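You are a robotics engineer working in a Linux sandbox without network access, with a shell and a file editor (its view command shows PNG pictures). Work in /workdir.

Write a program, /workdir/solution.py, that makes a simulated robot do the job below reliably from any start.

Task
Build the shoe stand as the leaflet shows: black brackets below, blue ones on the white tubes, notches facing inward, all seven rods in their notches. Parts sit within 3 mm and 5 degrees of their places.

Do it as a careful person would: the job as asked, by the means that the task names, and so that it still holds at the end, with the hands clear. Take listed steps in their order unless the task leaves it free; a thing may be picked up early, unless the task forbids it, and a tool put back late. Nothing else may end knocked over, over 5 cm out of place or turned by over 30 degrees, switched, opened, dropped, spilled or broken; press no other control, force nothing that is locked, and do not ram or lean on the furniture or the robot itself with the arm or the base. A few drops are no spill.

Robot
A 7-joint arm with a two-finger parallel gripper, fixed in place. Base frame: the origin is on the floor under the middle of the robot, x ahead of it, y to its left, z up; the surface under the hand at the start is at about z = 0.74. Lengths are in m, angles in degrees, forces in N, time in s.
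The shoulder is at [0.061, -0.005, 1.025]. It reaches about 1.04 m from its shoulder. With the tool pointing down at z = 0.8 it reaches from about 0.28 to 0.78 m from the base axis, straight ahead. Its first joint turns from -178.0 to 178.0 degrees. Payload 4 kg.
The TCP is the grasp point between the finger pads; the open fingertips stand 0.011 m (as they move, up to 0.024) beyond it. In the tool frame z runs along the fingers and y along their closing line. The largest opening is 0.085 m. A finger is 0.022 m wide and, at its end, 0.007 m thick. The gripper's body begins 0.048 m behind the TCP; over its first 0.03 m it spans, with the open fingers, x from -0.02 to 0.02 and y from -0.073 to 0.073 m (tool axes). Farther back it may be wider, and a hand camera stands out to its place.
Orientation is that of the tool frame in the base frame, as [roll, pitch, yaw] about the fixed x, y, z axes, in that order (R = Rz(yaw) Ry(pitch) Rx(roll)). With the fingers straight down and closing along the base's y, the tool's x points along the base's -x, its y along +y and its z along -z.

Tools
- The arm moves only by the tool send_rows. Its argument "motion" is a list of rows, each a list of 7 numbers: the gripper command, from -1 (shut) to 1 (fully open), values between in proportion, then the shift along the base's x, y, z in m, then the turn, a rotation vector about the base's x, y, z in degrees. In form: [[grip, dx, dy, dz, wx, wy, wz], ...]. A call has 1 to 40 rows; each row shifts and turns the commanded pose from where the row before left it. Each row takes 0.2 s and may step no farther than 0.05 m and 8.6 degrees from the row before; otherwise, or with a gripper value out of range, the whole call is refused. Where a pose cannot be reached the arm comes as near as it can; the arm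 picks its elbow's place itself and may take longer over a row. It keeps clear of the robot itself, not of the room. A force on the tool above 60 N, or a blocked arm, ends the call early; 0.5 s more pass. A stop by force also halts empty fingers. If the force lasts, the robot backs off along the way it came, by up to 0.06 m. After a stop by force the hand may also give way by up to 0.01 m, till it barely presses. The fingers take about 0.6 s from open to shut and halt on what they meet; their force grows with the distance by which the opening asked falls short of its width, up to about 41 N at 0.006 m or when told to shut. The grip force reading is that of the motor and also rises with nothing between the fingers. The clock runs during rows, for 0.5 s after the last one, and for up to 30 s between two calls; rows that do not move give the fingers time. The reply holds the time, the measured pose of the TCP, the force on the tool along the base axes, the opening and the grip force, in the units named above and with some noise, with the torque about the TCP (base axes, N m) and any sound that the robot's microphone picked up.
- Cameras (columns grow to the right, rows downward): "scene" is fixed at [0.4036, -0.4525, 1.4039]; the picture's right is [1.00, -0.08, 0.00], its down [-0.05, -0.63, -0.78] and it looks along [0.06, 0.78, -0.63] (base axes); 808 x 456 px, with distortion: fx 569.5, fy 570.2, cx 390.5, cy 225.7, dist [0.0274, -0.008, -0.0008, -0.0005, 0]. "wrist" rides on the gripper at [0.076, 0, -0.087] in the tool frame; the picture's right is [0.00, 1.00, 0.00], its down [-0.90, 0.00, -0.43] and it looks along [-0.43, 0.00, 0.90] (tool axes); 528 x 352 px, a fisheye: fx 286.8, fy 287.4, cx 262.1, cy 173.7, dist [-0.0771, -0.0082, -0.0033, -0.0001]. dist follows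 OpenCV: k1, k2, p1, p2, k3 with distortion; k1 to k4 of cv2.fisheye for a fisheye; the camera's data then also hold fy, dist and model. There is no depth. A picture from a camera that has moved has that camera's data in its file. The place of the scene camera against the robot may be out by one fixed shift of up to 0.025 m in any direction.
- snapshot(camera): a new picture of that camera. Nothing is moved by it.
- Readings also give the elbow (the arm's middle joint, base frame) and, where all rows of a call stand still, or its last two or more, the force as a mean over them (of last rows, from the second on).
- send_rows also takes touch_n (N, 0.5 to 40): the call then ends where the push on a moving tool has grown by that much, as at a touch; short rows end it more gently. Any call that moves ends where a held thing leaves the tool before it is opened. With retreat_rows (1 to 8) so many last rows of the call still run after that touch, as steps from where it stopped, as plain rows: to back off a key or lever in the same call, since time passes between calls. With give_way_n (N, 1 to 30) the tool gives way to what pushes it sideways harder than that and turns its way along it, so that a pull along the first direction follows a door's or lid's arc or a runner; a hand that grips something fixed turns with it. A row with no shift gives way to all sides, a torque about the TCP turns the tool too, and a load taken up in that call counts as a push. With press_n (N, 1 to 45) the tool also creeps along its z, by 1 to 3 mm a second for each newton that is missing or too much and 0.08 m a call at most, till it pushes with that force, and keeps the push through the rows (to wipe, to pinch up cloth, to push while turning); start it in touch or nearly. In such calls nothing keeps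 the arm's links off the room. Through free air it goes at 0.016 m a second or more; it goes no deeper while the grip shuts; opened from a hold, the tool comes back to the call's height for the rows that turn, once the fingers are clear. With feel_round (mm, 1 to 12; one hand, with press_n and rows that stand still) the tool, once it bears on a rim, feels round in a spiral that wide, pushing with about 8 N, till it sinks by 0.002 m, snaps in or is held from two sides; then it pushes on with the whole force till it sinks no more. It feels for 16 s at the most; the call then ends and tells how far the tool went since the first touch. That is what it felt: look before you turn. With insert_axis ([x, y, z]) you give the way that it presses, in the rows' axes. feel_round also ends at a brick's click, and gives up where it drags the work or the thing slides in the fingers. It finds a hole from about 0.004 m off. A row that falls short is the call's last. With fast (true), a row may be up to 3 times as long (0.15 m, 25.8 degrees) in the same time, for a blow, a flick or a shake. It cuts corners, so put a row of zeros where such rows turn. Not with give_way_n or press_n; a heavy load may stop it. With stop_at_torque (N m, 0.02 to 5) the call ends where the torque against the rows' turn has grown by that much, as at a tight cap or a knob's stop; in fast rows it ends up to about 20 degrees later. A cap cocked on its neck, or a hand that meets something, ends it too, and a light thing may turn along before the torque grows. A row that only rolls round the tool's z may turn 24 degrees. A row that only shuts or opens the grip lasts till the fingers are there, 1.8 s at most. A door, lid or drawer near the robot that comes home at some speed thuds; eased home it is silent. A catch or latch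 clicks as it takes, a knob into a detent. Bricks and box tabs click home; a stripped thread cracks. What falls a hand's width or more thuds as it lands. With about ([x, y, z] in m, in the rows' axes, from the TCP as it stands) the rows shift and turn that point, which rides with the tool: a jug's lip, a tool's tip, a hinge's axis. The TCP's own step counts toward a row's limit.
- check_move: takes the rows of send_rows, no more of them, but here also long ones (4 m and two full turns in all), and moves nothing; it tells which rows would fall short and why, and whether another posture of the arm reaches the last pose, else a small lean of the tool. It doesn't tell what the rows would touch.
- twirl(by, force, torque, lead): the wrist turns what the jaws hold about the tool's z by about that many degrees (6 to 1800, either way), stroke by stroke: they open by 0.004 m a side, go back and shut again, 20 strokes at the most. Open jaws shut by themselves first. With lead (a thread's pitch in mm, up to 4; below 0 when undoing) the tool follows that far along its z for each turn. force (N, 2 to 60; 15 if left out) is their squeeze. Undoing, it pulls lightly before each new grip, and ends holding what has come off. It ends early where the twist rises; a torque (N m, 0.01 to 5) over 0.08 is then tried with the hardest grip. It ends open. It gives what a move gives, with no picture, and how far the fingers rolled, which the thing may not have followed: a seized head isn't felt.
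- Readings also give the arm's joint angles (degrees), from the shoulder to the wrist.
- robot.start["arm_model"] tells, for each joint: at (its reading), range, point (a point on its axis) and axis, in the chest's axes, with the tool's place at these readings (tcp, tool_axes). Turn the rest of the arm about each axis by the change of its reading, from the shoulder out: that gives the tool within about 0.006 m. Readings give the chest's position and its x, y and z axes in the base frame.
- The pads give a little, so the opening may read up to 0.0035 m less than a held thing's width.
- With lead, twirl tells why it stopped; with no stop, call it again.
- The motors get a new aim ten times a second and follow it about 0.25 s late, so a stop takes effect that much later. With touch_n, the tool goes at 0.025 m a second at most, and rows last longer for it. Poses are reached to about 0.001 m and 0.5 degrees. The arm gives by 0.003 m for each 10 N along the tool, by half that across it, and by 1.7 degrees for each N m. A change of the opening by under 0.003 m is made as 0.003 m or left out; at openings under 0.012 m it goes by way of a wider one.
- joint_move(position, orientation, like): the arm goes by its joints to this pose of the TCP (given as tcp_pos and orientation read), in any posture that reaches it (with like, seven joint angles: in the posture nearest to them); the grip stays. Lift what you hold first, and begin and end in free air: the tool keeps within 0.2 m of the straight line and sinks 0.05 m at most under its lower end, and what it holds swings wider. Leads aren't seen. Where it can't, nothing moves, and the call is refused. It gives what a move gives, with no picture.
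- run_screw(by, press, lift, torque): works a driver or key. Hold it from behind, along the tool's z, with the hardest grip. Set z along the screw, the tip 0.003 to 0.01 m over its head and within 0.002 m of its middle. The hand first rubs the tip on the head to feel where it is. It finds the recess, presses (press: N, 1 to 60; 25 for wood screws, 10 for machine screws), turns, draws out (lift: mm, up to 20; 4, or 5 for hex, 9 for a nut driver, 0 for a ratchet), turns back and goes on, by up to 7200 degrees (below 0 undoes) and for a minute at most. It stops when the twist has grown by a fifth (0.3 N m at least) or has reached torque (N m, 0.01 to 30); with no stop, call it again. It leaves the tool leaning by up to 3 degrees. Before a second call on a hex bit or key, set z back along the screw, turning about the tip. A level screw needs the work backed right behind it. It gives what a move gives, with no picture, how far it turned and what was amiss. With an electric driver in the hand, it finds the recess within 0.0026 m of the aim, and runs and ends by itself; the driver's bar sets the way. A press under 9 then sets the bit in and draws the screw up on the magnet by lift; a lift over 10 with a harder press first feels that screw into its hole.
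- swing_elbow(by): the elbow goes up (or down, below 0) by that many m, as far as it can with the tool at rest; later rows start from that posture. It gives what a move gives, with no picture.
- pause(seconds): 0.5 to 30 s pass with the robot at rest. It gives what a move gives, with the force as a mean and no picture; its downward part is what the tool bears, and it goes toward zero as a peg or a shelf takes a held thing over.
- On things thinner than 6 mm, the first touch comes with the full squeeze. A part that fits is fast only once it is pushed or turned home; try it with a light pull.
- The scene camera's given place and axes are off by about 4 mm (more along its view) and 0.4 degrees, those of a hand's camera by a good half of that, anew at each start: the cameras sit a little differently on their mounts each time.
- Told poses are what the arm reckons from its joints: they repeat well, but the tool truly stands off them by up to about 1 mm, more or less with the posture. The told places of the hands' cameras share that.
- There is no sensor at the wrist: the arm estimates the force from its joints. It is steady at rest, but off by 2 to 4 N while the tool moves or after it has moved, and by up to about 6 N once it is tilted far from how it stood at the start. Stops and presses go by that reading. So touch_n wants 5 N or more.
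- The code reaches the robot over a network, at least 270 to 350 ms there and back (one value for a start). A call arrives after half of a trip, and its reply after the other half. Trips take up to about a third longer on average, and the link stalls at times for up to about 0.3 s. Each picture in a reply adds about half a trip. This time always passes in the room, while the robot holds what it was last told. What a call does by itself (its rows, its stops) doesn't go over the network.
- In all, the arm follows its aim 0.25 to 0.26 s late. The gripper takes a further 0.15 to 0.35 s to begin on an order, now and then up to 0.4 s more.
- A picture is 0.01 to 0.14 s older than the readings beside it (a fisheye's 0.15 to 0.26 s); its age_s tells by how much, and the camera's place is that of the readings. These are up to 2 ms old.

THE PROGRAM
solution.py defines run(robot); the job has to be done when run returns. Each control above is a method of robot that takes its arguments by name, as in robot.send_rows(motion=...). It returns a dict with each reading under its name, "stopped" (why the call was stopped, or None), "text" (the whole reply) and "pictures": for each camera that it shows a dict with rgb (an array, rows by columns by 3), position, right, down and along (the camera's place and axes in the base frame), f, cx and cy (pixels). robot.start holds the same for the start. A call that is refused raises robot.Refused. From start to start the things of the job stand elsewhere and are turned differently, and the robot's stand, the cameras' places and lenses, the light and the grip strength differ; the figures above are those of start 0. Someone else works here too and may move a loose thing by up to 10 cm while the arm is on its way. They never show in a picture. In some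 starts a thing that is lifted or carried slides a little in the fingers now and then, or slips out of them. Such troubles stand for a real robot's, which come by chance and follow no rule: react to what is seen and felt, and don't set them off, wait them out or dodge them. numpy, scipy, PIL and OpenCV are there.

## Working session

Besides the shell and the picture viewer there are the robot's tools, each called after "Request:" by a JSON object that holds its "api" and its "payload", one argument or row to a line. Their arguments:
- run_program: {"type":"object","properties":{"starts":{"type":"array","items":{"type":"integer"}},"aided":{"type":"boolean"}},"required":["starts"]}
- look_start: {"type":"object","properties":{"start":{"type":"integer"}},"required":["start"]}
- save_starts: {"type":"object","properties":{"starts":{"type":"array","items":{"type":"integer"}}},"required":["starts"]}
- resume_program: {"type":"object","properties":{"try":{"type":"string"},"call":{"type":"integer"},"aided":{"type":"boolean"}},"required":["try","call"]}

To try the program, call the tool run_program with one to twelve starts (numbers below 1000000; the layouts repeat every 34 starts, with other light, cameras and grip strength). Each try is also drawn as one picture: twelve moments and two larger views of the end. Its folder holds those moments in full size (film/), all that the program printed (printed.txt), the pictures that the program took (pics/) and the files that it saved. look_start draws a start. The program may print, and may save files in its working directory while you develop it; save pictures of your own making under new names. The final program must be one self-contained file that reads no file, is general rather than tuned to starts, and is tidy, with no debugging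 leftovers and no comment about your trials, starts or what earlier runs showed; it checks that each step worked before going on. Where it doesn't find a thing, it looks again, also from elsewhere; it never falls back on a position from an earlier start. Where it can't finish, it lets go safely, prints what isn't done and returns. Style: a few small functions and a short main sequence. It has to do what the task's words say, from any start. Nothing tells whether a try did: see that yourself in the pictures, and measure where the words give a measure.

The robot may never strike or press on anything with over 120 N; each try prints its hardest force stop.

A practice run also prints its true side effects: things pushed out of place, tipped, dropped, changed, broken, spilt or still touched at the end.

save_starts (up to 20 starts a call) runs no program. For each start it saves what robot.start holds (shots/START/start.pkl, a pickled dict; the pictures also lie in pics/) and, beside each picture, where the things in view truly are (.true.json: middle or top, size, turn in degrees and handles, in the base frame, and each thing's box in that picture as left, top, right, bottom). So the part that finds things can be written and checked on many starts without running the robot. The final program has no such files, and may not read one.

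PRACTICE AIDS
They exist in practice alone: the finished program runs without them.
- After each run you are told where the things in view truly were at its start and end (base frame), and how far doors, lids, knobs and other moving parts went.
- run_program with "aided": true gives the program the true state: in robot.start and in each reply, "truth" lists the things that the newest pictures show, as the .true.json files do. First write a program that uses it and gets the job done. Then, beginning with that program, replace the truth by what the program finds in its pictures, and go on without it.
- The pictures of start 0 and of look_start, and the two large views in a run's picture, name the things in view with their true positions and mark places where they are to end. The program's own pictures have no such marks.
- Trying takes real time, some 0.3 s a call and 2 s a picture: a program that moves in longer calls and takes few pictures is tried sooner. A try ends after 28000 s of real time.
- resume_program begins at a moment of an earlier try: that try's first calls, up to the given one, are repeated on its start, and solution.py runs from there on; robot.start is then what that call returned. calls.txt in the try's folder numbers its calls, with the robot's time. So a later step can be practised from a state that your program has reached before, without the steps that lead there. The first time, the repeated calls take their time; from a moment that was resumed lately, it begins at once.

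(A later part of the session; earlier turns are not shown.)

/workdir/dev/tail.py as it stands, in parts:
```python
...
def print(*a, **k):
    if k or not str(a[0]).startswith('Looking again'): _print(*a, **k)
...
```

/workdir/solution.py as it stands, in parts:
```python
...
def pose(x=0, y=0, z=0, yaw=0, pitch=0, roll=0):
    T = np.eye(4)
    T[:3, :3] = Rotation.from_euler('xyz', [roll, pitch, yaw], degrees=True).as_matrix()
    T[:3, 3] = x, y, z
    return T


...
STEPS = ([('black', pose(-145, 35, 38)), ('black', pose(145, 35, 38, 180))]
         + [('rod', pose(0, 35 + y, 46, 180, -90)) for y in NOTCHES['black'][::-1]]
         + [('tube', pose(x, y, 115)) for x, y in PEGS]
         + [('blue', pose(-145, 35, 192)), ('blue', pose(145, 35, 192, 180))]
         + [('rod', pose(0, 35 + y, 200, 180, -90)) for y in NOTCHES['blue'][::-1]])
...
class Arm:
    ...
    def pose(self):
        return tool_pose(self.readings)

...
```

Request:
{"api": "run_program", "payload": {
  "starts": [513,516,522,525,529,530,531,532,537,539,540,541],
  "aided": false
}}

```text
start 513: the program ran to its end; ended at 621 s after 332 calls; force stops 0; side effects: none; picture: runs/031_start513/film.png
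truly, at the start (base frame, m): lower bracket middle [0.564, 0.136, 0.774], turned -45.0 degrees; lower bracket middle [0.604, 0.096, 0.774], turned 135.0 degrees; shelf rod middle [0.279, 0.484, 0.762], turned 45.0 degrees; shelf rod middle [0.257, 0.507, 0.762], turned 45.0 degrees; shelf rod middle [0.234, 0.53, 0.762], turned 45.0 degrees; upright tube middle [0.684, 0.256, 0.821], turned -45.0 degrees; upright tube middle [0.724, 0.216, 0.821], turned -45.0 degrees; upright tube middle [0.764, 0.177, 0.821], turned -45.0 degrees; upright tube middle [0.803, 0.137, 0.821], turned -45.0 degrees; upper bracket middle [0.643, 0.057, 0.774], turned -45.0 degrees; upper bracket middle [0.791, 0.075, 0.774], turned -43.0 degrees; shelf rod middle [0.211, 0.552, 0.762], turned 45.0 degrees; shelf rod middle [0.189, 0.575, 0.762], turned 45.0 degrees; shelf rod middle [0.166, 0.598, 0.762], turned 45.0 degrees; shelf rod middle [0.144, 0.62, 0.762], turned 45.0 degrees; shoe stand kit board middle [0.435, 0.329, 0.755], turned -45.0 degrees
truly, at the end (base frame, m): lower bracket middle [0.357, 0.456, 0.778], turned -45.0 degrees; lower bracket middle [0.562, 0.251, 0.778], turned 135.0 degrees; shelf rod middle [0.496, 0.39, 0.786], turned -45.0 degrees; shelf rod middle [0.46, 0.353, 0.786], turned -45.0 degrees; shelf rod middle [0.423, 0.317, 0.786], turned -45.0 degrees; upright tube middle [0.421, 0.519, 0.855], turned -15.0 degrees; upright tube middle [0.294, 0.392, 0.855], turned -16.0 degrees; upright tube middle [0.499, 0.187, 0.855], turned -15.0 degrees; upright tube middle [0.626, 0.315, 0.855], turned -15.0 degrees; upper bracket middle [0.357, 0.456, 0.932], turned -45.0 degrees; upper bracket middle [0.562, 0.251, 0.932], turned 135.0 degrees;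 shelf rod middle [0.503, 0.396, 0.94], turned -45.0 degrees; shelf rod middle [0.474, 0.368, 0.94], turned -45.0 degrees; shelf rod middle [0.446, 0.34, 0.94], turned -45.0 degrees; shelf rod middle [0.418, 0.312, 0.94], turned -45.0 degrees
The shoe stand is built.

start 516: the program ran to its end; ended at 779 s after 407 calls; force stops 0; side effects: none; picture: runs/031_start516/film.png
truly, at the start (base frame, m): lower bracket middle [0.342, 0.24, 0.774], turned -144.0 degrees; lower bracket middle [0.498, 0.202, 0.774], turned 135.0 degrees; shelf rod middle [0.173, 0.59, 0.762], turned 45.0 degrees; shelf rod middle [0.151, 0.613, 0.762], turned 45.0 degrees; shelf rod middle [0.128, 0.636, 0.762], turned 45.0 degrees; upright tube middle [0.578, 0.362, 0.821], turned -45.0 degrees; upright tube middle [0.618, 0.322, 0.821], turned -45.0 degrees; upright tube middle [0.658, 0.283, 0.821], turned -45.0 degrees; upright tube middle [0.697, 0.243, 0.821], turned -45.0 degrees; upper bracket middle [0.537, 0.163, 0.774], turned -45.0 degrees; upper bracket middle [0.628, 0.126, 0.771], turned -14.0 degrees; shelf rod middle [0.105, 0.658, 0.762], turned 45.0 degrees; shelf rod middle [0.083, 0.681, 0.762], turned 45.0 degrees; shelf rod middle [0.06, 0.704, 0.762], turned 45.0 degrees; shelf rod middle [0.037, 0.726, 0.762], turned 45.0 degrees; shoe stand kit board middle [0.329, 0.435, 0.755], turned -45.0 degrees
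truly, at the end (base frame, m): lower bracket middle [0.251, 0.562, 0.778], turned -45.0 degrees; lower bracket middle [0.456, 0.357, 0.778], turned 135.0 degrees; shelf rod middle [0.389, 0.496, 0.786], turned 135.0 degrees; shelf rod middle [0.353, 0.46, 0.786], turned 135.0 degrees; shelf rod middle [0.317, 0.422, 0.786], turned 135.0 degrees; upright tube middle [0.315, 0.626, 0.855], turned -14.0 degrees; upright tube middle [0.188, 0.498, 0.855], turned 15.0 degrees; upright tube middle [0.392, 0.293, 0.855], turned -45.0 degrees; upright tube middle [0.52, 0.42, 0.855], turned -45.0 degrees; upper bracket middle [0.251, 0.562, 0.932], turned -45.0 degrees; upper bracket middle [0.456, 0.357, 0.932], turned 135.0 degrees; shelf rod middle [0.396, 0.503, 0.94], turned 135.0 degrees; shelf rod middle [0.368, 0.473, 0.94], turned 135.0 degrees; shelf rod middle [0.34, 0.446, 0.94], turned 135.0 degrees; shelf rod middle [0.31, 0.418, 0.94], turned 135.0 degrees
Looking again: stopped in row 4: the held thing left the tool; the commanded pose is now the measured one
Looking again: stopped in row 4: the held thing left the tool; the commanded pose is now the measured one
Looking again: stopped in row 8: the held thing left the tool; the commanded pose is now the measured one
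The shoe stand is built.

start 522: the program ran to its end; ended at 638 s after 351 calls; force stops 0; side effects: none; picture: runs/031_start522/film.png
truly, at the start (base frame, m): lower bracket middle [0.402, 0.209, 0.774], turned -39.0 degrees; lower bracket middle [0.462, 0.167, 0.774], turned 135.0 degrees; shelf rod middle [0.138, 0.555, 0.762], turned 45.0 degrees; shelf rod middle [0.115, 0.578, 0.762], turned 45.0 degrees; shelf rod middle [0.093, 0.6, 0.762], turned 45.0 degrees; upright tube middle [0.543, 0.327, 0.821], turned -45.0 degrees; upright tube middle [0.583, 0.287, 0.821], turned -45.0 degrees; upright tube middle [0.622, 0.247, 0.821], turned -45.0 degrees; upright tube middle [0.662, 0.208, 0.821], turned -45.0 degrees; upper bracket middle [0.502, 0.127, 0.774], turned -45.0 degrees; upper bracket middle [0.638, 0.075, 0.752], turned -45.0 degrees; shelf rod middle [0.07, 0.623, 0.762], turned 45.0 degrees; shelf rod middle [0.047, 0.646, 0.762], turned 45.0 degrees; shelf rod middle [0.025, 0.668, 0.762], turned 45.0 degrees; shelf rod middle [0.002, 0.691, 0.762], turned 45.0 degrees; shoe stand kit board middle [0.293, 0.4, 0.755], turned -45.0 degrees
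truly, at the end (base frame, m): lower bracket middle [0.215, 0.528, 0.778], turned -45.0 degrees; lower bracket middle [0.42, 0.322, 0.778], turned 135.0 degrees; shelf rod middle [0.354, 0.462, 0.786], turned 135.0 degrees; shelf rod middle [0.318, 0.425, 0.786], turned 135.0 degrees; shelf rod middle [0.281, 0.388, 0.786], turned 135.0 degrees; upright tube middle [0.279, 0.591, 0.855], turned -16.0 degrees; upright tube middle [0.151, 0.464, 0.855], turned 15.0 degrees; upright tube middle [0.356, 0.259, 0.855], turned -45.0 degrees; upright tube middle [0.484, 0.386, 0.855], turned -45.0 degrees; upper bracket middle [0.42, 0.322, 0.932], turned 135.0 degrees; upper bracket middle [0.215, 0.527, 0.932], turned -45.0 degrees; shelf rod middle [0.36, 0.468, 0.94], turned 135.0 degrees; shelf rod middle [0.332, 0.439, 0.94], turned 135.0 degrees; shelf rod middle [0.303, 0.412, 0.94], turned 135.0 degrees; shelf rod middle [0.275, 0.383, 0.94], turned 135.0 degrees
The shoe stand is built.

start 525: the program ran to its end; ended at 590 s after 331 calls; force stops 0; side effects: none; picture: runs/031_start525/film.png
truly, at the start (base frame, m): lower bracket middle [0.51, 0.159, 0.774], turned -45.0 degrees; lower bracket middle [0.569, 0.132, 0.774], turned 135.0 degrees; shelf rod middle [0.244, 0.52, 0.762], turned 45.0 degrees; shelf rod middle [0.221, 0.542, 0.762], turned 45.0 degrees; shelf rod middle [0.199, 0.565, 0.762], turned 45.0 degrees; upright tube middle [0.649, 0.291, 0.821], turned -45.0 degrees; upright tube middle [0.689, 0.252, 0.821], turned -45.0 degrees; upright tube middle [0.728, 0.212, 0.821], turned -45.0 degrees; upright tube middle [0.768, 0.173, 0.821], turned -45.0 degrees; upper bracket middle [0.608, 0.092, 0.774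], turned -45.0 degrees; upper bracket middle [0.752, 0.1, 0.774], turned 135.0 degrees; shelf rod middle [0.176, 0.588, 0.762], turned 45.0 degrees; shelf rod middle [0.153, 0.61, 0.762], turned 45.0 degrees; shelf rod middle [0.131, 0.633, 0.762], turned 45.0 degrees; shelf rod middle [0.108, 0.655, 0.762], turned 45.0 degrees; shoe stand kit board middle [0.4, 0.364, 0.755], turned -45.0 degrees
truly, at the end (base frame, m): lower bracket middle [0.321, 0.491, 0.778], turned -45.0 degrees; lower bracket middle [0.527, 0.286, 0.778], turned 135.0 degrees; shelf rod middle [0.461, 0.425, 0.786], turned 135.0 degrees; shelf rod middle [0.424, 0.388, 0.786], turned 135.0 degrees; shelf rod middle [0.387, 0.352, 0.786], turned 135.0 degrees; upright tube middle [0.385, 0.555, 0.855], turned -15.0 degrees; upright tube middle [0.257, 0.428, 0.855], turned -15.0 degrees; upright tube middle [0.463, 0.222, 0.855], turned -45.0 degrees; upright tube middle [0.591, 0.35, 0.855], turned -15.0 degrees; upper bracket middle [0.321, 0.491, 0.932], turned -45.0 degrees; upper bracket middle [0.527, 0.286, 0.932], turned 135.0 degrees; shelf rod middle [0.466, 0.432, 0.94], turned 135.0 degrees; shelf rod middle [0.438, 0.403, 0.94], turned 135.0 degrees; shelf rod middle [0.41, 0.375, 0.94], turned 135.0 degrees; shelf rod middle [0.382, 0.346, 0.94], turned 135.0 degrees
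The shoe stand is built.

start 529: the program ran to its end; ended at 575 s after 331 calls; force stops 0; side effects: none; picture: runs/031_start529/film.png
truly, at the start (base frame, m): lower bracket middle [0.369, 0.298, 0.774], turned -142.0 degrees; lower bracket middle [0.569, 0.202, 0.774], turned 135.0 degrees; shelf rod middle [0.244, 0.59, 0.762], turned 45.0 degrees; shelf rod middle [0.221, 0.613, 0.762], turned 45.0 degrees; shelf rod middle [0.199, 0.636, 0.762], turned 45.0 degrees; upright tube middle [0.649, 0.362, 0.821], turned -45.0 degrees; upright tube middle [0.689, 0.322, 0.821], turned -45.0 degrees; upright tube middle [0.728, 0.283, 0.821], turned -45.0 degrees; upright tube middle [0.768, 0.243, 0.821], turned -45.0 degrees; upper bracket middle [0.588, 0.129, 0.774], turned -49.0 degrees; upper bracket middle [0.646, 0.04, 0.771], turned 169.0 degrees; shelf rod middle [0.176, 0.658, 0.762], turned 45.0 degrees; shelf rod middle [0.153, 0.681, 0.762], turned 45.0 degrees; shelf rod middle [0.131, 0.704, 0.762], turned 45.0 degrees; shelf rod middle [0.108, 0.726, 0.762], turned 45.0 degrees; shoe stand kit board middle [0.4, 0.435, 0.755], turned -45.0 degrees
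truly, at the end (base frame, m): lower bracket middle [0.321, 0.562, 0.778], turned -45.0 degrees; lower bracket middle [0.527, 0.357, 0.778], turned 135.0 degrees; shelf rod middle [0.46, 0.497, 0.786], turned 135.0 degrees; shelf rod middle [0.424, 0.46, 0.786], turned 135.0 degrees; shelf rod middle [0.387, 0.423, 0.786], turned 135.0 degrees; upright tube middle [0.385, 0.626, 0.855], turned -15.0 degrees; upright tube middle [0.258, 0.498, 0.855], turned -15.0 degrees; upright tube middle [0.463, 0.293, 0.855], turned -45.0 degrees; upright tube middle [0.59, 0.421, 0.855], turned -45.0 degrees; upper bracket middle [0.321, 0.562, 0.932], turned -45.0 degrees; upper bracket middle [0.527, 0.357, 0.932], turned 135.0 degrees; shelf rod middle [0.466, 0.503, 0.94], turned 135.0 degrees; shelf rod middle [0.438, 0.475, 0.94], turned 135.0 degrees; shelf rod middle [0.409, 0.446, 0.94], turned 135.0 degrees; shelf rod middle [0.381, 0.418, 0.94], turned 135.0 degrees
The shoe stand is built.

start 530: the program ran to its end; ended at 609 s after 331 calls; force stops 0; side effects: none; picture: runs/031_start530/film.png
truly, at the start (base frame, m): lower bracket middle [0.423, 0.206, 0.774], turned -45.0 degrees; lower bracket middle [0.479, 0.195, 0.774], turned 141.0 degrees; shelf rod middle [0.138, 0.555, 0.762], turned 45.0 degrees; shelf rod middle [0.115, 0.578, 0.762], turned 45.0 degrees; shelf rod middle [0.093, 0.6, 0.762], turned 45.0 degrees; upright tube middle [0.543, 0.327, 0.821], turned -45.0 degrees; upright tube middle [0.583, 0.287, 0.821], turned -45.0 degrees; upright tube middle [0.622, 0.247, 0.821], turned -45.0 degrees; upright tube middle [0.662, 0.208, 0.821], turned -45.0 degrees; upper bracket middle [0.502, 0.127, 0.774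], turned -45.0 degrees; upper bracket middle [0.591, 0.088, 0.771], turned 160.0 degrees; shelf rod middle [0.07, 0.623, 0.762], turned 45.0 degrees; shelf rod middle [0.047, 0.646, 0.762], turned 45.0 degrees; shelf rod middle [0.025, 0.668, 0.762], turned 45.0 degrees; shelf rod middle [0.002, 0.691, 0.762], turned 45.0 degrees; shoe stand kit board middle [0.293, 0.4, 0.755], turned -45.0 degrees
truly, at the end (base frame, m): lower bracket middle [0.215, 0.526, 0.778], turned -45.0 degrees; lower bracket middle [0.421, 0.321, 0.778], turned 135.0 degrees; shelf rod middle [0.354, 0.461, 0.786], turned 135.0 degrees; shelf rod middle [0.317, 0.424, 0.786], turned 135.0 degrees; shelf rod middle [0.281, 0.387, 0.786], turned 135.0 degrees; upright tube middle [0.279, 0.59, 0.855], turned -15.0 degrees; upright tube middle [0.152, 0.463, 0.855], turned 15.0 degrees; upright tube middle [0.357, 0.257, 0.855], turned -45.0 degrees; upright tube middle [0.484, 0.385, 0.855], turned -45.0 degrees; upper bracket middle [0.215, 0.526, 0.932], turned -45.0 degrees; upper bracket middle [0.421, 0.321, 0.932], turned 135.0 degrees; shelf rod middle [0.359, 0.467, 0.94], turned 135.0 degrees; shelf rod middle [0.332, 0.438, 0.94], turned 135.0 degrees; shelf rod middle [0.304, 0.41, 0.94], turned 135.0 degrees; shelf rod middle [0.275, 0.382, 0.94], turned 135.0 degrees
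The shoe stand is built.

start 531: the program ran to its end; ended at 586 s after 331 calls; force stops 0; side effects: none; picture: runs/031_start531/film.png
truly, at the start (base frame, m): lower bracket middle [0.494, 0.277, 0.774], turned -45.0 degrees; lower bracket middle [0.533, 0.238, 0.774], turned 135.0 degrees; shelf rod middle [0.209, 0.626, 0.762], turned 45.0 degrees; shelf rod middle [0.186, 0.648, 0.762], turned 45.0 degrees; shelf rod middle [0.163, 0.671, 0.762], turned 45.0 degrees; upright tube middle [0.614, 0.397, 0.821], turned -45.0 degrees; upright tube middle [0.653, 0.358, 0.821], turned -45.0 degrees; upright tube middle [0.693, 0.318, 0.821], turned -45.0 degrees; upright tube middle [0.733, 0.279, 0.821], turned -45.0 degrees; upper bracket middle [0.573, 0.198, 0.774], turned -45.0 degrees; upper bracket middle [0.639, 0.121, 0.771], turned -33.0 degrees; shelf rod middle [0.141, 0.694, 0.762], turned 45.0 degrees; shelf rod middle [0.118, 0.716, 0.762], turned 45.0 degrees; shelf rod middle [0.095, 0.739, 0.762], turned 45.0 degrees; shelf rod middle [0.073, 0.762, 0.762], turned 45.0 degrees; shoe stand kit board middle [0.364, 0.47, 0.755], turned -45.0 degrees
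truly, at the end (base frame, m): lower bracket middle [0.286, 0.598, 0.778], turned -45.0 degrees; lower bracket middle [0.491, 0.392, 0.778], turned 135.0 degrees; shelf rod middle [0.426, 0.532, 0.786], turned 135.0 degrees; shelf rod middle [0.389, 0.496, 0.786], turned 135.0 degrees; shelf rod middle [0.352, 0.458, 0.786], turned 135.0 degrees; upright tube middle [0.35, 0.661, 0.855], turned -15.0 degrees; upright tube middle [0.223, 0.534, 0.855], turned -16.0 degrees; upright tube middle [0.427, 0.329, 0.855], turned -44.0 degrees; upright tube middle [0.555, 0.455, 0.855], turned -45.0 degrees; upper bracket middle [0.287, 0.597, 0.932], turned -45.0 degrees; upper bracket middle [0.492, 0.392, 0.932], turned 135.0 degrees; shelf rod middle [0.431, 0.538, 0.94], turned 135.0 degrees; shelf rod middle [0.403, 0.509, 0.94], turned 135.0 degrees; shelf rod middle [0.375, 0.48, 0.94], turned 135.0 degrees; shelf rod middle [0.346, 0.453, 0.94], turned 135.0 degrees
The shoe stand is built.

start 532: the program ran to its end; ended at 593 s after 331 calls; force stops 0; side effects: none; picture: runs/031_start532/film.png
truly, at the start (base frame, m): lower bracket middle [0.347, 0.299, 0.774], turned -122.0 degrees; lower bracket middle [0.533, 0.238, 0.774], turned 135.0 degrees; shelf rod middle [0.209, 0.626, 0.762], turned 45.0 degrees; shelf rod middle [0.186, 0.648, 0.762], turned 45.0 degrees; shelf rod middle [0.163, 0.671, 0.762], turned 45.0 degrees; upright tube middle [0.614, 0.397, 0.821], turned -45.0 degrees; upright tube middle [0.653, 0.358, 0.821], turned -45.0 degrees; upright tube middle [0.693, 0.318, 0.821], turned -45.0 degrees; upright tube middle [0.733, 0.279, 0.821], turned -45.0 degrees; upper bracket middle [0.573, 0.198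, 0.774], turned -45.0 degrees; upper bracket middle [0.649, 0.16, 0.774], turned 112.0 degrees; shelf rod middle [0.141, 0.694, 0.762], turned 45.0 degrees; shelf rod middle [0.118, 0.716, 0.762], turned 45.0 degrees; shelf rod middle [0.095, 0.739, 0.762], turned 45.0 degrees; shelf rod middle [0.073, 0.762, 0.762], turned 45.0 degrees; shoe stand kit board middle [0.364, 0.47, 0.755], turned -45.0 degrees
truly, at the end (base frame, m): lower bracket middle [0.286, 0.598, 0.778], turned -45.0 degrees; lower bracket middle [0.491, 0.392, 0.778], turned 135.0 degrees; shelf rod middle [0.426, 0.532, 0.786], turned 135.0 degrees; shelf rod middle [0.388, 0.496, 0.786], turned 135.0 degrees; shelf rod middle [0.352, 0.459, 0.786], turned 135.0 degrees; upright tube middle [0.35, 0.661, 0.855], turned -16.0 degrees; upright tube middle [0.222, 0.535, 0.855], turned -16.0 degrees; upright tube middle [0.428, 0.329, 0.855], turned -45.0 degrees; upright tube middle [0.555, 0.456, 0.855], turned -45.0 degrees; upper bracket middle [0.286, 0.598, 0.932], turned -45.0 degrees; upper bracket middle [0.491, 0.392, 0.932], turned 135.0 degrees; shelf rod middle [0.432, 0.538, 0.94], turned 135.0 degrees; shelf rod middle [0.403, 0.51, 0.94], turned 135.0 degrees; shelf rod middle [0.374, 0.481, 0.94], turned 135.0 degrees; shelf rod middle [0.347, 0.452, 0.94], turned 135.0 degrees
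The shoe stand is built.

start 537: the program ran to its end; ended at 655 s after 357 calls; force stops 0; side effects: none; picture: runs/031_start537/film.png
truly, at the start (base frame, m): lower bracket middle [0.315, 0.177, 0.774], turned 47.0 degrees; lower bracket middle [0.569, 0.061, 0.774], turned 135.0 degrees; shelf rod middle [0.244, 0.449, 0.762], turned 45.0 degrees; shelf rod middle [0.221, 0.472, 0.762], turned 45.0 degrees; shelf rod middle [0.199, 0.494, 0.762], turned 45.0 degrees; upright tube middle [0.649, 0.221, 0.821], turned -45.0 degrees; upright tube middle [0.689, 0.181, 0.821], turned -45.0 degrees; upright tube middle [0.728, 0.141, 0.821], turned -45.0 degrees; upright tube middle [0.768, 0.102, 0.821], turned -45.0 degrees; upper bracket middle [0.608, 0.021, 0.774], turned -45.0 degrees; upper bracket middle [0.648, -0.018, 0.774], turned 135.0 degrees; shelf rod middle [0.176, 0.517, 0.762], turned 45.0 degrees; shelf rod middle [0.153, 0.54, 0.762], turned 45.0 degrees; shelf rod middle [0.131, 0.562, 0.762], turned 45.0 degrees; shelf rod middle [0.108, 0.585, 0.762], turned 45.0 degrees; shoe stand kit board middle [0.4, 0.293, 0.755], turned -45.0 degrees
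truly, at the end (base frame, m): lower bracket middle [0.322, 0.421, 0.778], turned -45.0 degrees; lower bracket middle [0.527, 0.216, 0.778], turned 135.0 degrees; shelf rod middle [0.461, 0.355, 0.786], turned -45.0 degrees; shelf rod middle [0.424, 0.319, 0.786], turned -45.0 degrees; shelf rod middle [0.388, 0.282, 0.786], turned -45.0 degrees; upright tube middle [0.386, 0.485, 0.855], turned -15.0 degrees; upright tube middle [0.259, 0.357, 0.855], turned -19.0 degrees; upright tube middle [0.463, 0.153, 0.855], turned -15.0 degrees; upright tube middle [0.591, 0.28, 0.855], turned -15.0 degrees; upper bracket middle [0.322, 0.421, 0.932], turned -45.0 degrees; upper bracket middle [0.527, 0.216, 0.932], turned 135.0 degrees; shelf rod middle [0.467, 0.361, 0.94], turned -45.0 degrees; shelf rod middle [0.439, 0.332, 0.94], turned -45.0 degrees; shelf rod middle [0.411, 0.304, 0.94], turned -45.0 degrees; shelf rod middle [0.383, 0.276, 0.94], turned -45.0 degrees
Looking again: stopped in row 4: the held thing left the tool; the commanded pose is now the measured one
The shoe stand is built.

start 539: the program ran to its end; ended at 607 s after 333 calls; force stops 0; side effects: none; picture: runs/031_start539/film.png
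truly, at the start (base frame, m): lower bracket middle [0.423, 0.206, 0.774], turned -45.0 degrees; lower bracket middle [0.478, 0.184, 0.774], turned 129.0 degrees; shelf rod middle [0.138, 0.555, 0.762], turned 45.0 degrees; shelf rod middle [0.115, 0.578, 0.762], turned 45.0 degrees; shelf rod middle [0.093, 0.6, 0.762], turned 45.0 degrees; upright tube middle [0.543, 0.327, 0.821], turned -45.0 degrees; upright tube middle [0.583, 0.287, 0.821], turned -45.0 degrees; upright tube middle [0.622, 0.247, 0.821], turned -45.0 degrees; upright tube middle [0.662, 0.208, 0.821], turned -45.0 degrees; upper bracket middle [0.502, 0.127, 0.774], turned -45.0 degrees; upper bracket middle [0.503, 0.046, 0.771], turned -32.0 degrees; shelf rod middle [0.07, 0.623, 0.762], turned 45.0 degrees; shelf rod middle [0.047, 0.646, 0.762], turned 45.0 degrees; shelf rod middle [0.025, 0.668, 0.762], turned 45.0 degrees; shelf rod middle [0.002, 0.691, 0.762], turned 45.0 degrees; base pan middle [0.318, 0.424, 0.76], turned -45.0 degrees
truly, at the end (base frame, m): lower bracket middle [0.216, 0.526, 0.778], turned -45.0 degrees; lower bracket middle [0.421, 0.321, 0.778], turned 135.0 degrees; shelf rod middle [0.355, 0.461, 0.786], turned 135.0 degrees; shelf rod middle [0.318, 0.424, 0.786], turned 135.0 degrees; shelf rod middle [0.281, 0.387, 0.786], turned 135.0 degrees; upright tube middle [0.279, 0.59, 0.855], turned -15.0 degrees; upright tube middle [0.152, 0.463, 0.855], turned 15.0 degrees; upright tube middle [0.357, 0.258, 0.855], turned -45.0 degrees; upright tube middle [0.484, 0.385, 0.855], turned -45.0 degrees; upper bracket middle [0.216, 0.526, 0.932], turned -45.0 degrees; upper bracket middle [0.421, 0.321, 0.932], turned 135.0 degrees; shelf rod middle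 [0.361, 0.466, 0.94], turned 135.0 degrees; shelf rod middle [0.333, 0.439, 0.94], turned 135.0 degrees; shelf rod middle [0.304, 0.411, 0.94], turned 135.0 degrees; shelf rod middle [0.276, 0.382, 0.94], turned 135.0 degrees
The shoe stand is built.

start 540: the program ran to its end; ended at 599 s after 331 calls; force stops 0; side effects: none; picture: runs/031_start540/film.png
truly, at the start (base frame, m): lower bracket middle [0.529, 0.242, 0.774], turned -45.0 degrees; lower bracket middle [0.569, 0.202, 0.774], turned 135.0 degrees; shelf rod middle [0.244, 0.59, 0.762], turned 45.0 degrees; shelf rod middle [0.221, 0.613, 0.762], turned 45.0 degrees; shelf rod middle [0.199, 0.636, 0.762], turned 45.0 degrees; upright tube middle [0.649, 0.362, 0.821], turned -45.0 degrees; upright tube middle [0.689, 0.322, 0.821], turned -45.0 degrees; upright tube middle [0.728, 0.283, 0.821], turned -45.0 degrees; upright tube middle [0.768, 0.243, 0.821], turned -45.0 degrees; upper bracket middle [0.608, 0.163, 0.774], turned -45.0 degrees; upper bracket middle [0.685, 0.101, 0.774], turned -42.0 degrees; shelf rod middle [0.176, 0.658, 0.762], turned 45.0 degrees; shelf rod middle [0.153, 0.681, 0.762], turned 45.0 degrees; shelf rod middle [0.131, 0.704, 0.762], turned 45.0 degrees; shelf rod middle [0.108, 0.726, 0.762], turned 45.0 degrees
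truly, at the end (base frame, m): lower bracket middle [0.321, 0.562, 0.778], turned -45.0 degrees; lower bracket middle [0.527, 0.357, 0.778], turned 135.0 degrees; shelf rod middle [0.46, 0.496, 0.786], turned 135.0 degrees; shelf rod middle [0.424, 0.459, 0.786], turned 135.0 degrees; shelf rod middle [0.387, 0.423, 0.786], turned 135.0 degrees; upright tube middle [0.385, 0.625, 0.855], turned -15.0 degrees; upright tube middle [0.258, 0.498, 0.855], turned -15.0 degrees; upright tube middle [0.463, 0.293, 0.855], turned -45.0 degrees; upright tube middle [0.59, 0.42, 0.855], turned -46.0 degrees; upper bracket middle [0.321, 0.561, 0.932], turned -45.0 degrees; upper bracket middle [0.527, 0.356, 0.932], turned 135.0 degrees; shelf rod middle [0.466, 0.501, 0.94], turned 135.0 degrees; shelf rod middle [0.438, 0.474, 0.94], turned 135.0 degrees; shelf rod middle [0.409, 0.445, 0.94], turned 135.0 degrees; shelf rod middle [0.382, 0.417, 0.94], turned 135.0 degrees
The shoe stand is built.

start 541: the program ran to its end; ended at 575 s after 331 calls; force stops 0; side effects: none; picture: runs/031_start541/film.png
truly, at the start (base frame, m): lower bracket middle [0.458, 0.242, 0.774], turned -45.0 degrees; lower bracket middle [0.498, 0.202, 0.774], turned 135.0 degrees; shelf rod middle [0.173, 0.59, 0.762], turned 45.0 degrees; shelf rod middle [0.151, 0.613, 0.762], turned 45.0 degrees; shelf rod middle [0.128, 0.636, 0.762], turned 45.0 degrees; upright tube middle [0.578, 0.362, 0.821], turned -45.0 degrees; upright tube middle [0.618, 0.322, 0.821], turned -45.0 degrees; upright tube middle [0.658, 0.283, 0.821], turned -45.0 degrees; upright tube middle [0.697, 0.243, 0.821], turned -45.0 degrees; upper bracket middle [0.537, 0.163, 0.774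], turned -45.0 degrees; upper bracket middle [0.615, 0.094, 0.771], turned -68.0 degrees; shelf rod middle [0.105, 0.658, 0.762], turned 45.0 degrees; shelf rod middle [0.083, 0.681, 0.762], turned 45.0 degrees; shelf rod middle [0.06, 0.704, 0.762], turned 45.0 degrees; shelf rod middle [0.037, 0.726, 0.762], turned 45.0 degrees
truly, at the end (base frame, m): lower bracket middle [0.251, 0.562, 0.778], turned -45.0 degrees; lower bracket middle [0.456, 0.357, 0.778], turned 135.0 degrees; shelf rod middle [0.39, 0.496, 0.786], turned 135.0 degrees; shelf rod middle [0.354, 0.46, 0.786], turned 135.0 degrees; shelf rod middle [0.317, 0.423, 0.786], turned 135.0 degrees; upright tube middle [0.315, 0.625, 0.855], turned -15.0 degrees; upright tube middle [0.188, 0.498, 0.855], turned 15.0 degrees; upright tube middle [0.393, 0.293, 0.855], turned -45.0 degrees; upright tube middle [0.52, 0.42, 0.855], turned -46.0 degrees; upper bracket middle [0.251, 0.562, 0.932], turned -45.0 degrees; upper bracket middle [0.456, 0.357, 0.932], turned 135.0 degrees; shelf rod middle [0.397, 0.502, 0.94], turned 135.0 degrees; shelf rod middle [0.368, 0.474, 0.94], turned 135.0 degrees; shelf rod middle [0.34, 0.445, 0.94], turned 135.0 degrees; shelf rod middle [0.312, 0.417, 0.94], turned 135.0 degrees
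The shoe stand is built.
```

```bash
cd /workdir/dev; cat > t43.py <<'E'
from t import *
# start: first tube at the start; end xy in the reply's order (all heights read .778/.786/.855/.932/.940)
R={513:((684,256),"357 456 562 251 496 390 460 353 423 317 421 519 294 392 499 187 626 315 357 456 562 251 503 396 474 368 446 340 418 312"),
516:((578,362),"251 562 456 357 389 496 353 460 317 422 315 626 188 498 392 293 520 420 251 562 456 357 396 503 368 473 340 446 310 418"),
522:((543,327),"215 528 420 322 354 462 318 425 281 388 279 591 151 464 356 259 484 386 420 322 215 527 360 468 332 439 303 412 275 383"),
525:((649,291),"321 491 527 286 461 425 424 388 387 352 385 555 257 428 463 222 591 350 321 491 527 286 466 432 438 403 410 375 382 346"),
529:((649,362),"321 562 527 357 460 497 424 460 387 423 385 626 258 498 463 293 590 421 321 562 527 357 466 503 438 475 409 446 381 418"),
530:((543,327),"215 526 421 321 354 461 317 424 281 387 279 590 152 463 357 257 484 385 215 526 421 321 359 467 332 438 304 410 275 382"),
531:((614,397),"286 598 491 392 426 532 389 496 352 458 350 661 223 534 427 329 555 455 287 597 492 392 431 538 403 509 375 480 346 453"),
532:((614,397),"286 598 491 392 426 532 388 496 352 459 350 661 222 535 428 329 555 456 286 598 491 392 432 538 403 510 374 481 347 452"),
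537:((649,221),"322 421 527 216 461 355 424 319 388 282 386 485 259 357 463 153 591 280 322 421 527 216 467 361 439 332 411 304 383 276"),
539:((543,327),"216 526 421 321 355 461 318 424 281 387 279 590 152 463 357 258 484 385 216 526 421 321 361 466 333 439 304 411 276 382"),
540:((649,362),"321 562 527 357 460 496 424 459 387 423 385 625 258 498 463 293 590 420 321 561 527 356 466 501 438 474 409 445 382 417"),
541:((578,362),"251 562 456 357 390 496 354 460 317 423 315 625 188 498 393 293 520 420 251 562 456 357 397 502 368 474 340 445 312 417")}
for n,(t0,e) in R.items():
    B=pose(*t0,740,-45)@pose(-228,-125); P=np.array(e.split(),float).reshape(-1,2); ks=[k for k,_ in STEPS]
    err=[min(norm(p-(B@T)[:2,3]) for p,kk in zip(P,ks) if kk==k) for k,T in STEPS]
    print(n,'worst %.1f mm (%s)'%(max(err),ks[int(np.argmax(err))]))
print({k:round(T[2,3]+740) for k,T in STEPS})
E
python t43.py; cd ..; cmp solution.py runs/031_start541/solution.py && echo "solution.py is the file that was run"
```

```text
513 worst 1.5 mm (rod)
516 worst 1.1 mm (rod)
522 worst 1.9 mm (rod)
525 worst 1.1 mm (rod)
529 worst 1.3 mm (rod)
530 worst 1.6 mm (rod)
531 worst 1.4 mm (rod)
532 worst 1.8 mm (rod)
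537 worst 1.3 mm (rod)
539 worst 1.2 mm (black)
540 worst 1.3 mm (blue)
541 worst 1.4 mm (rod)
{'black': 778, 'rod': 940, 'tube': 855, 'blue': 932}
solution.py is the file that was run
```

View /workdir/runs/031_start516/film.png

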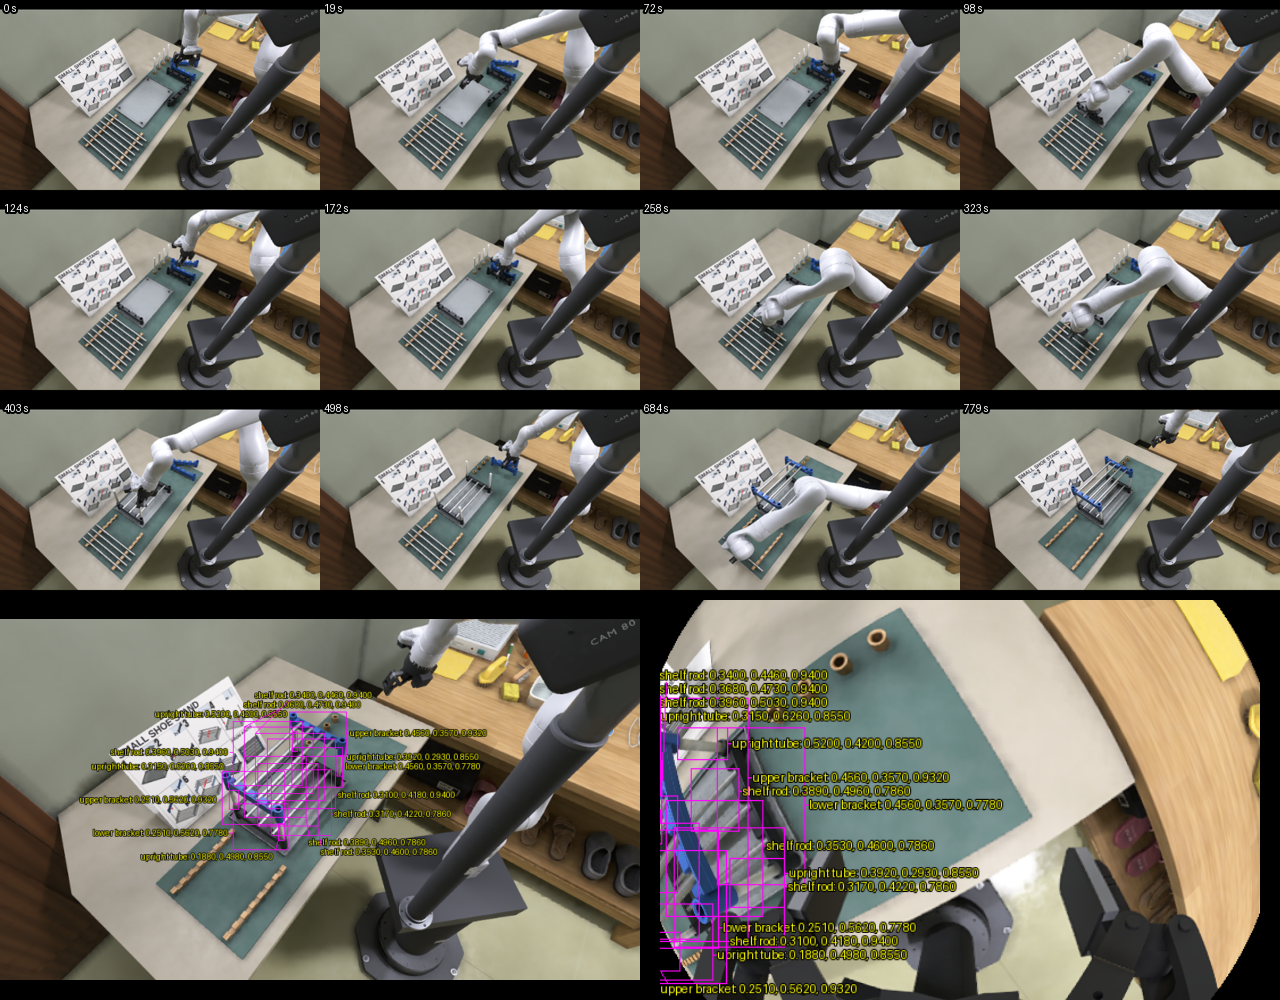

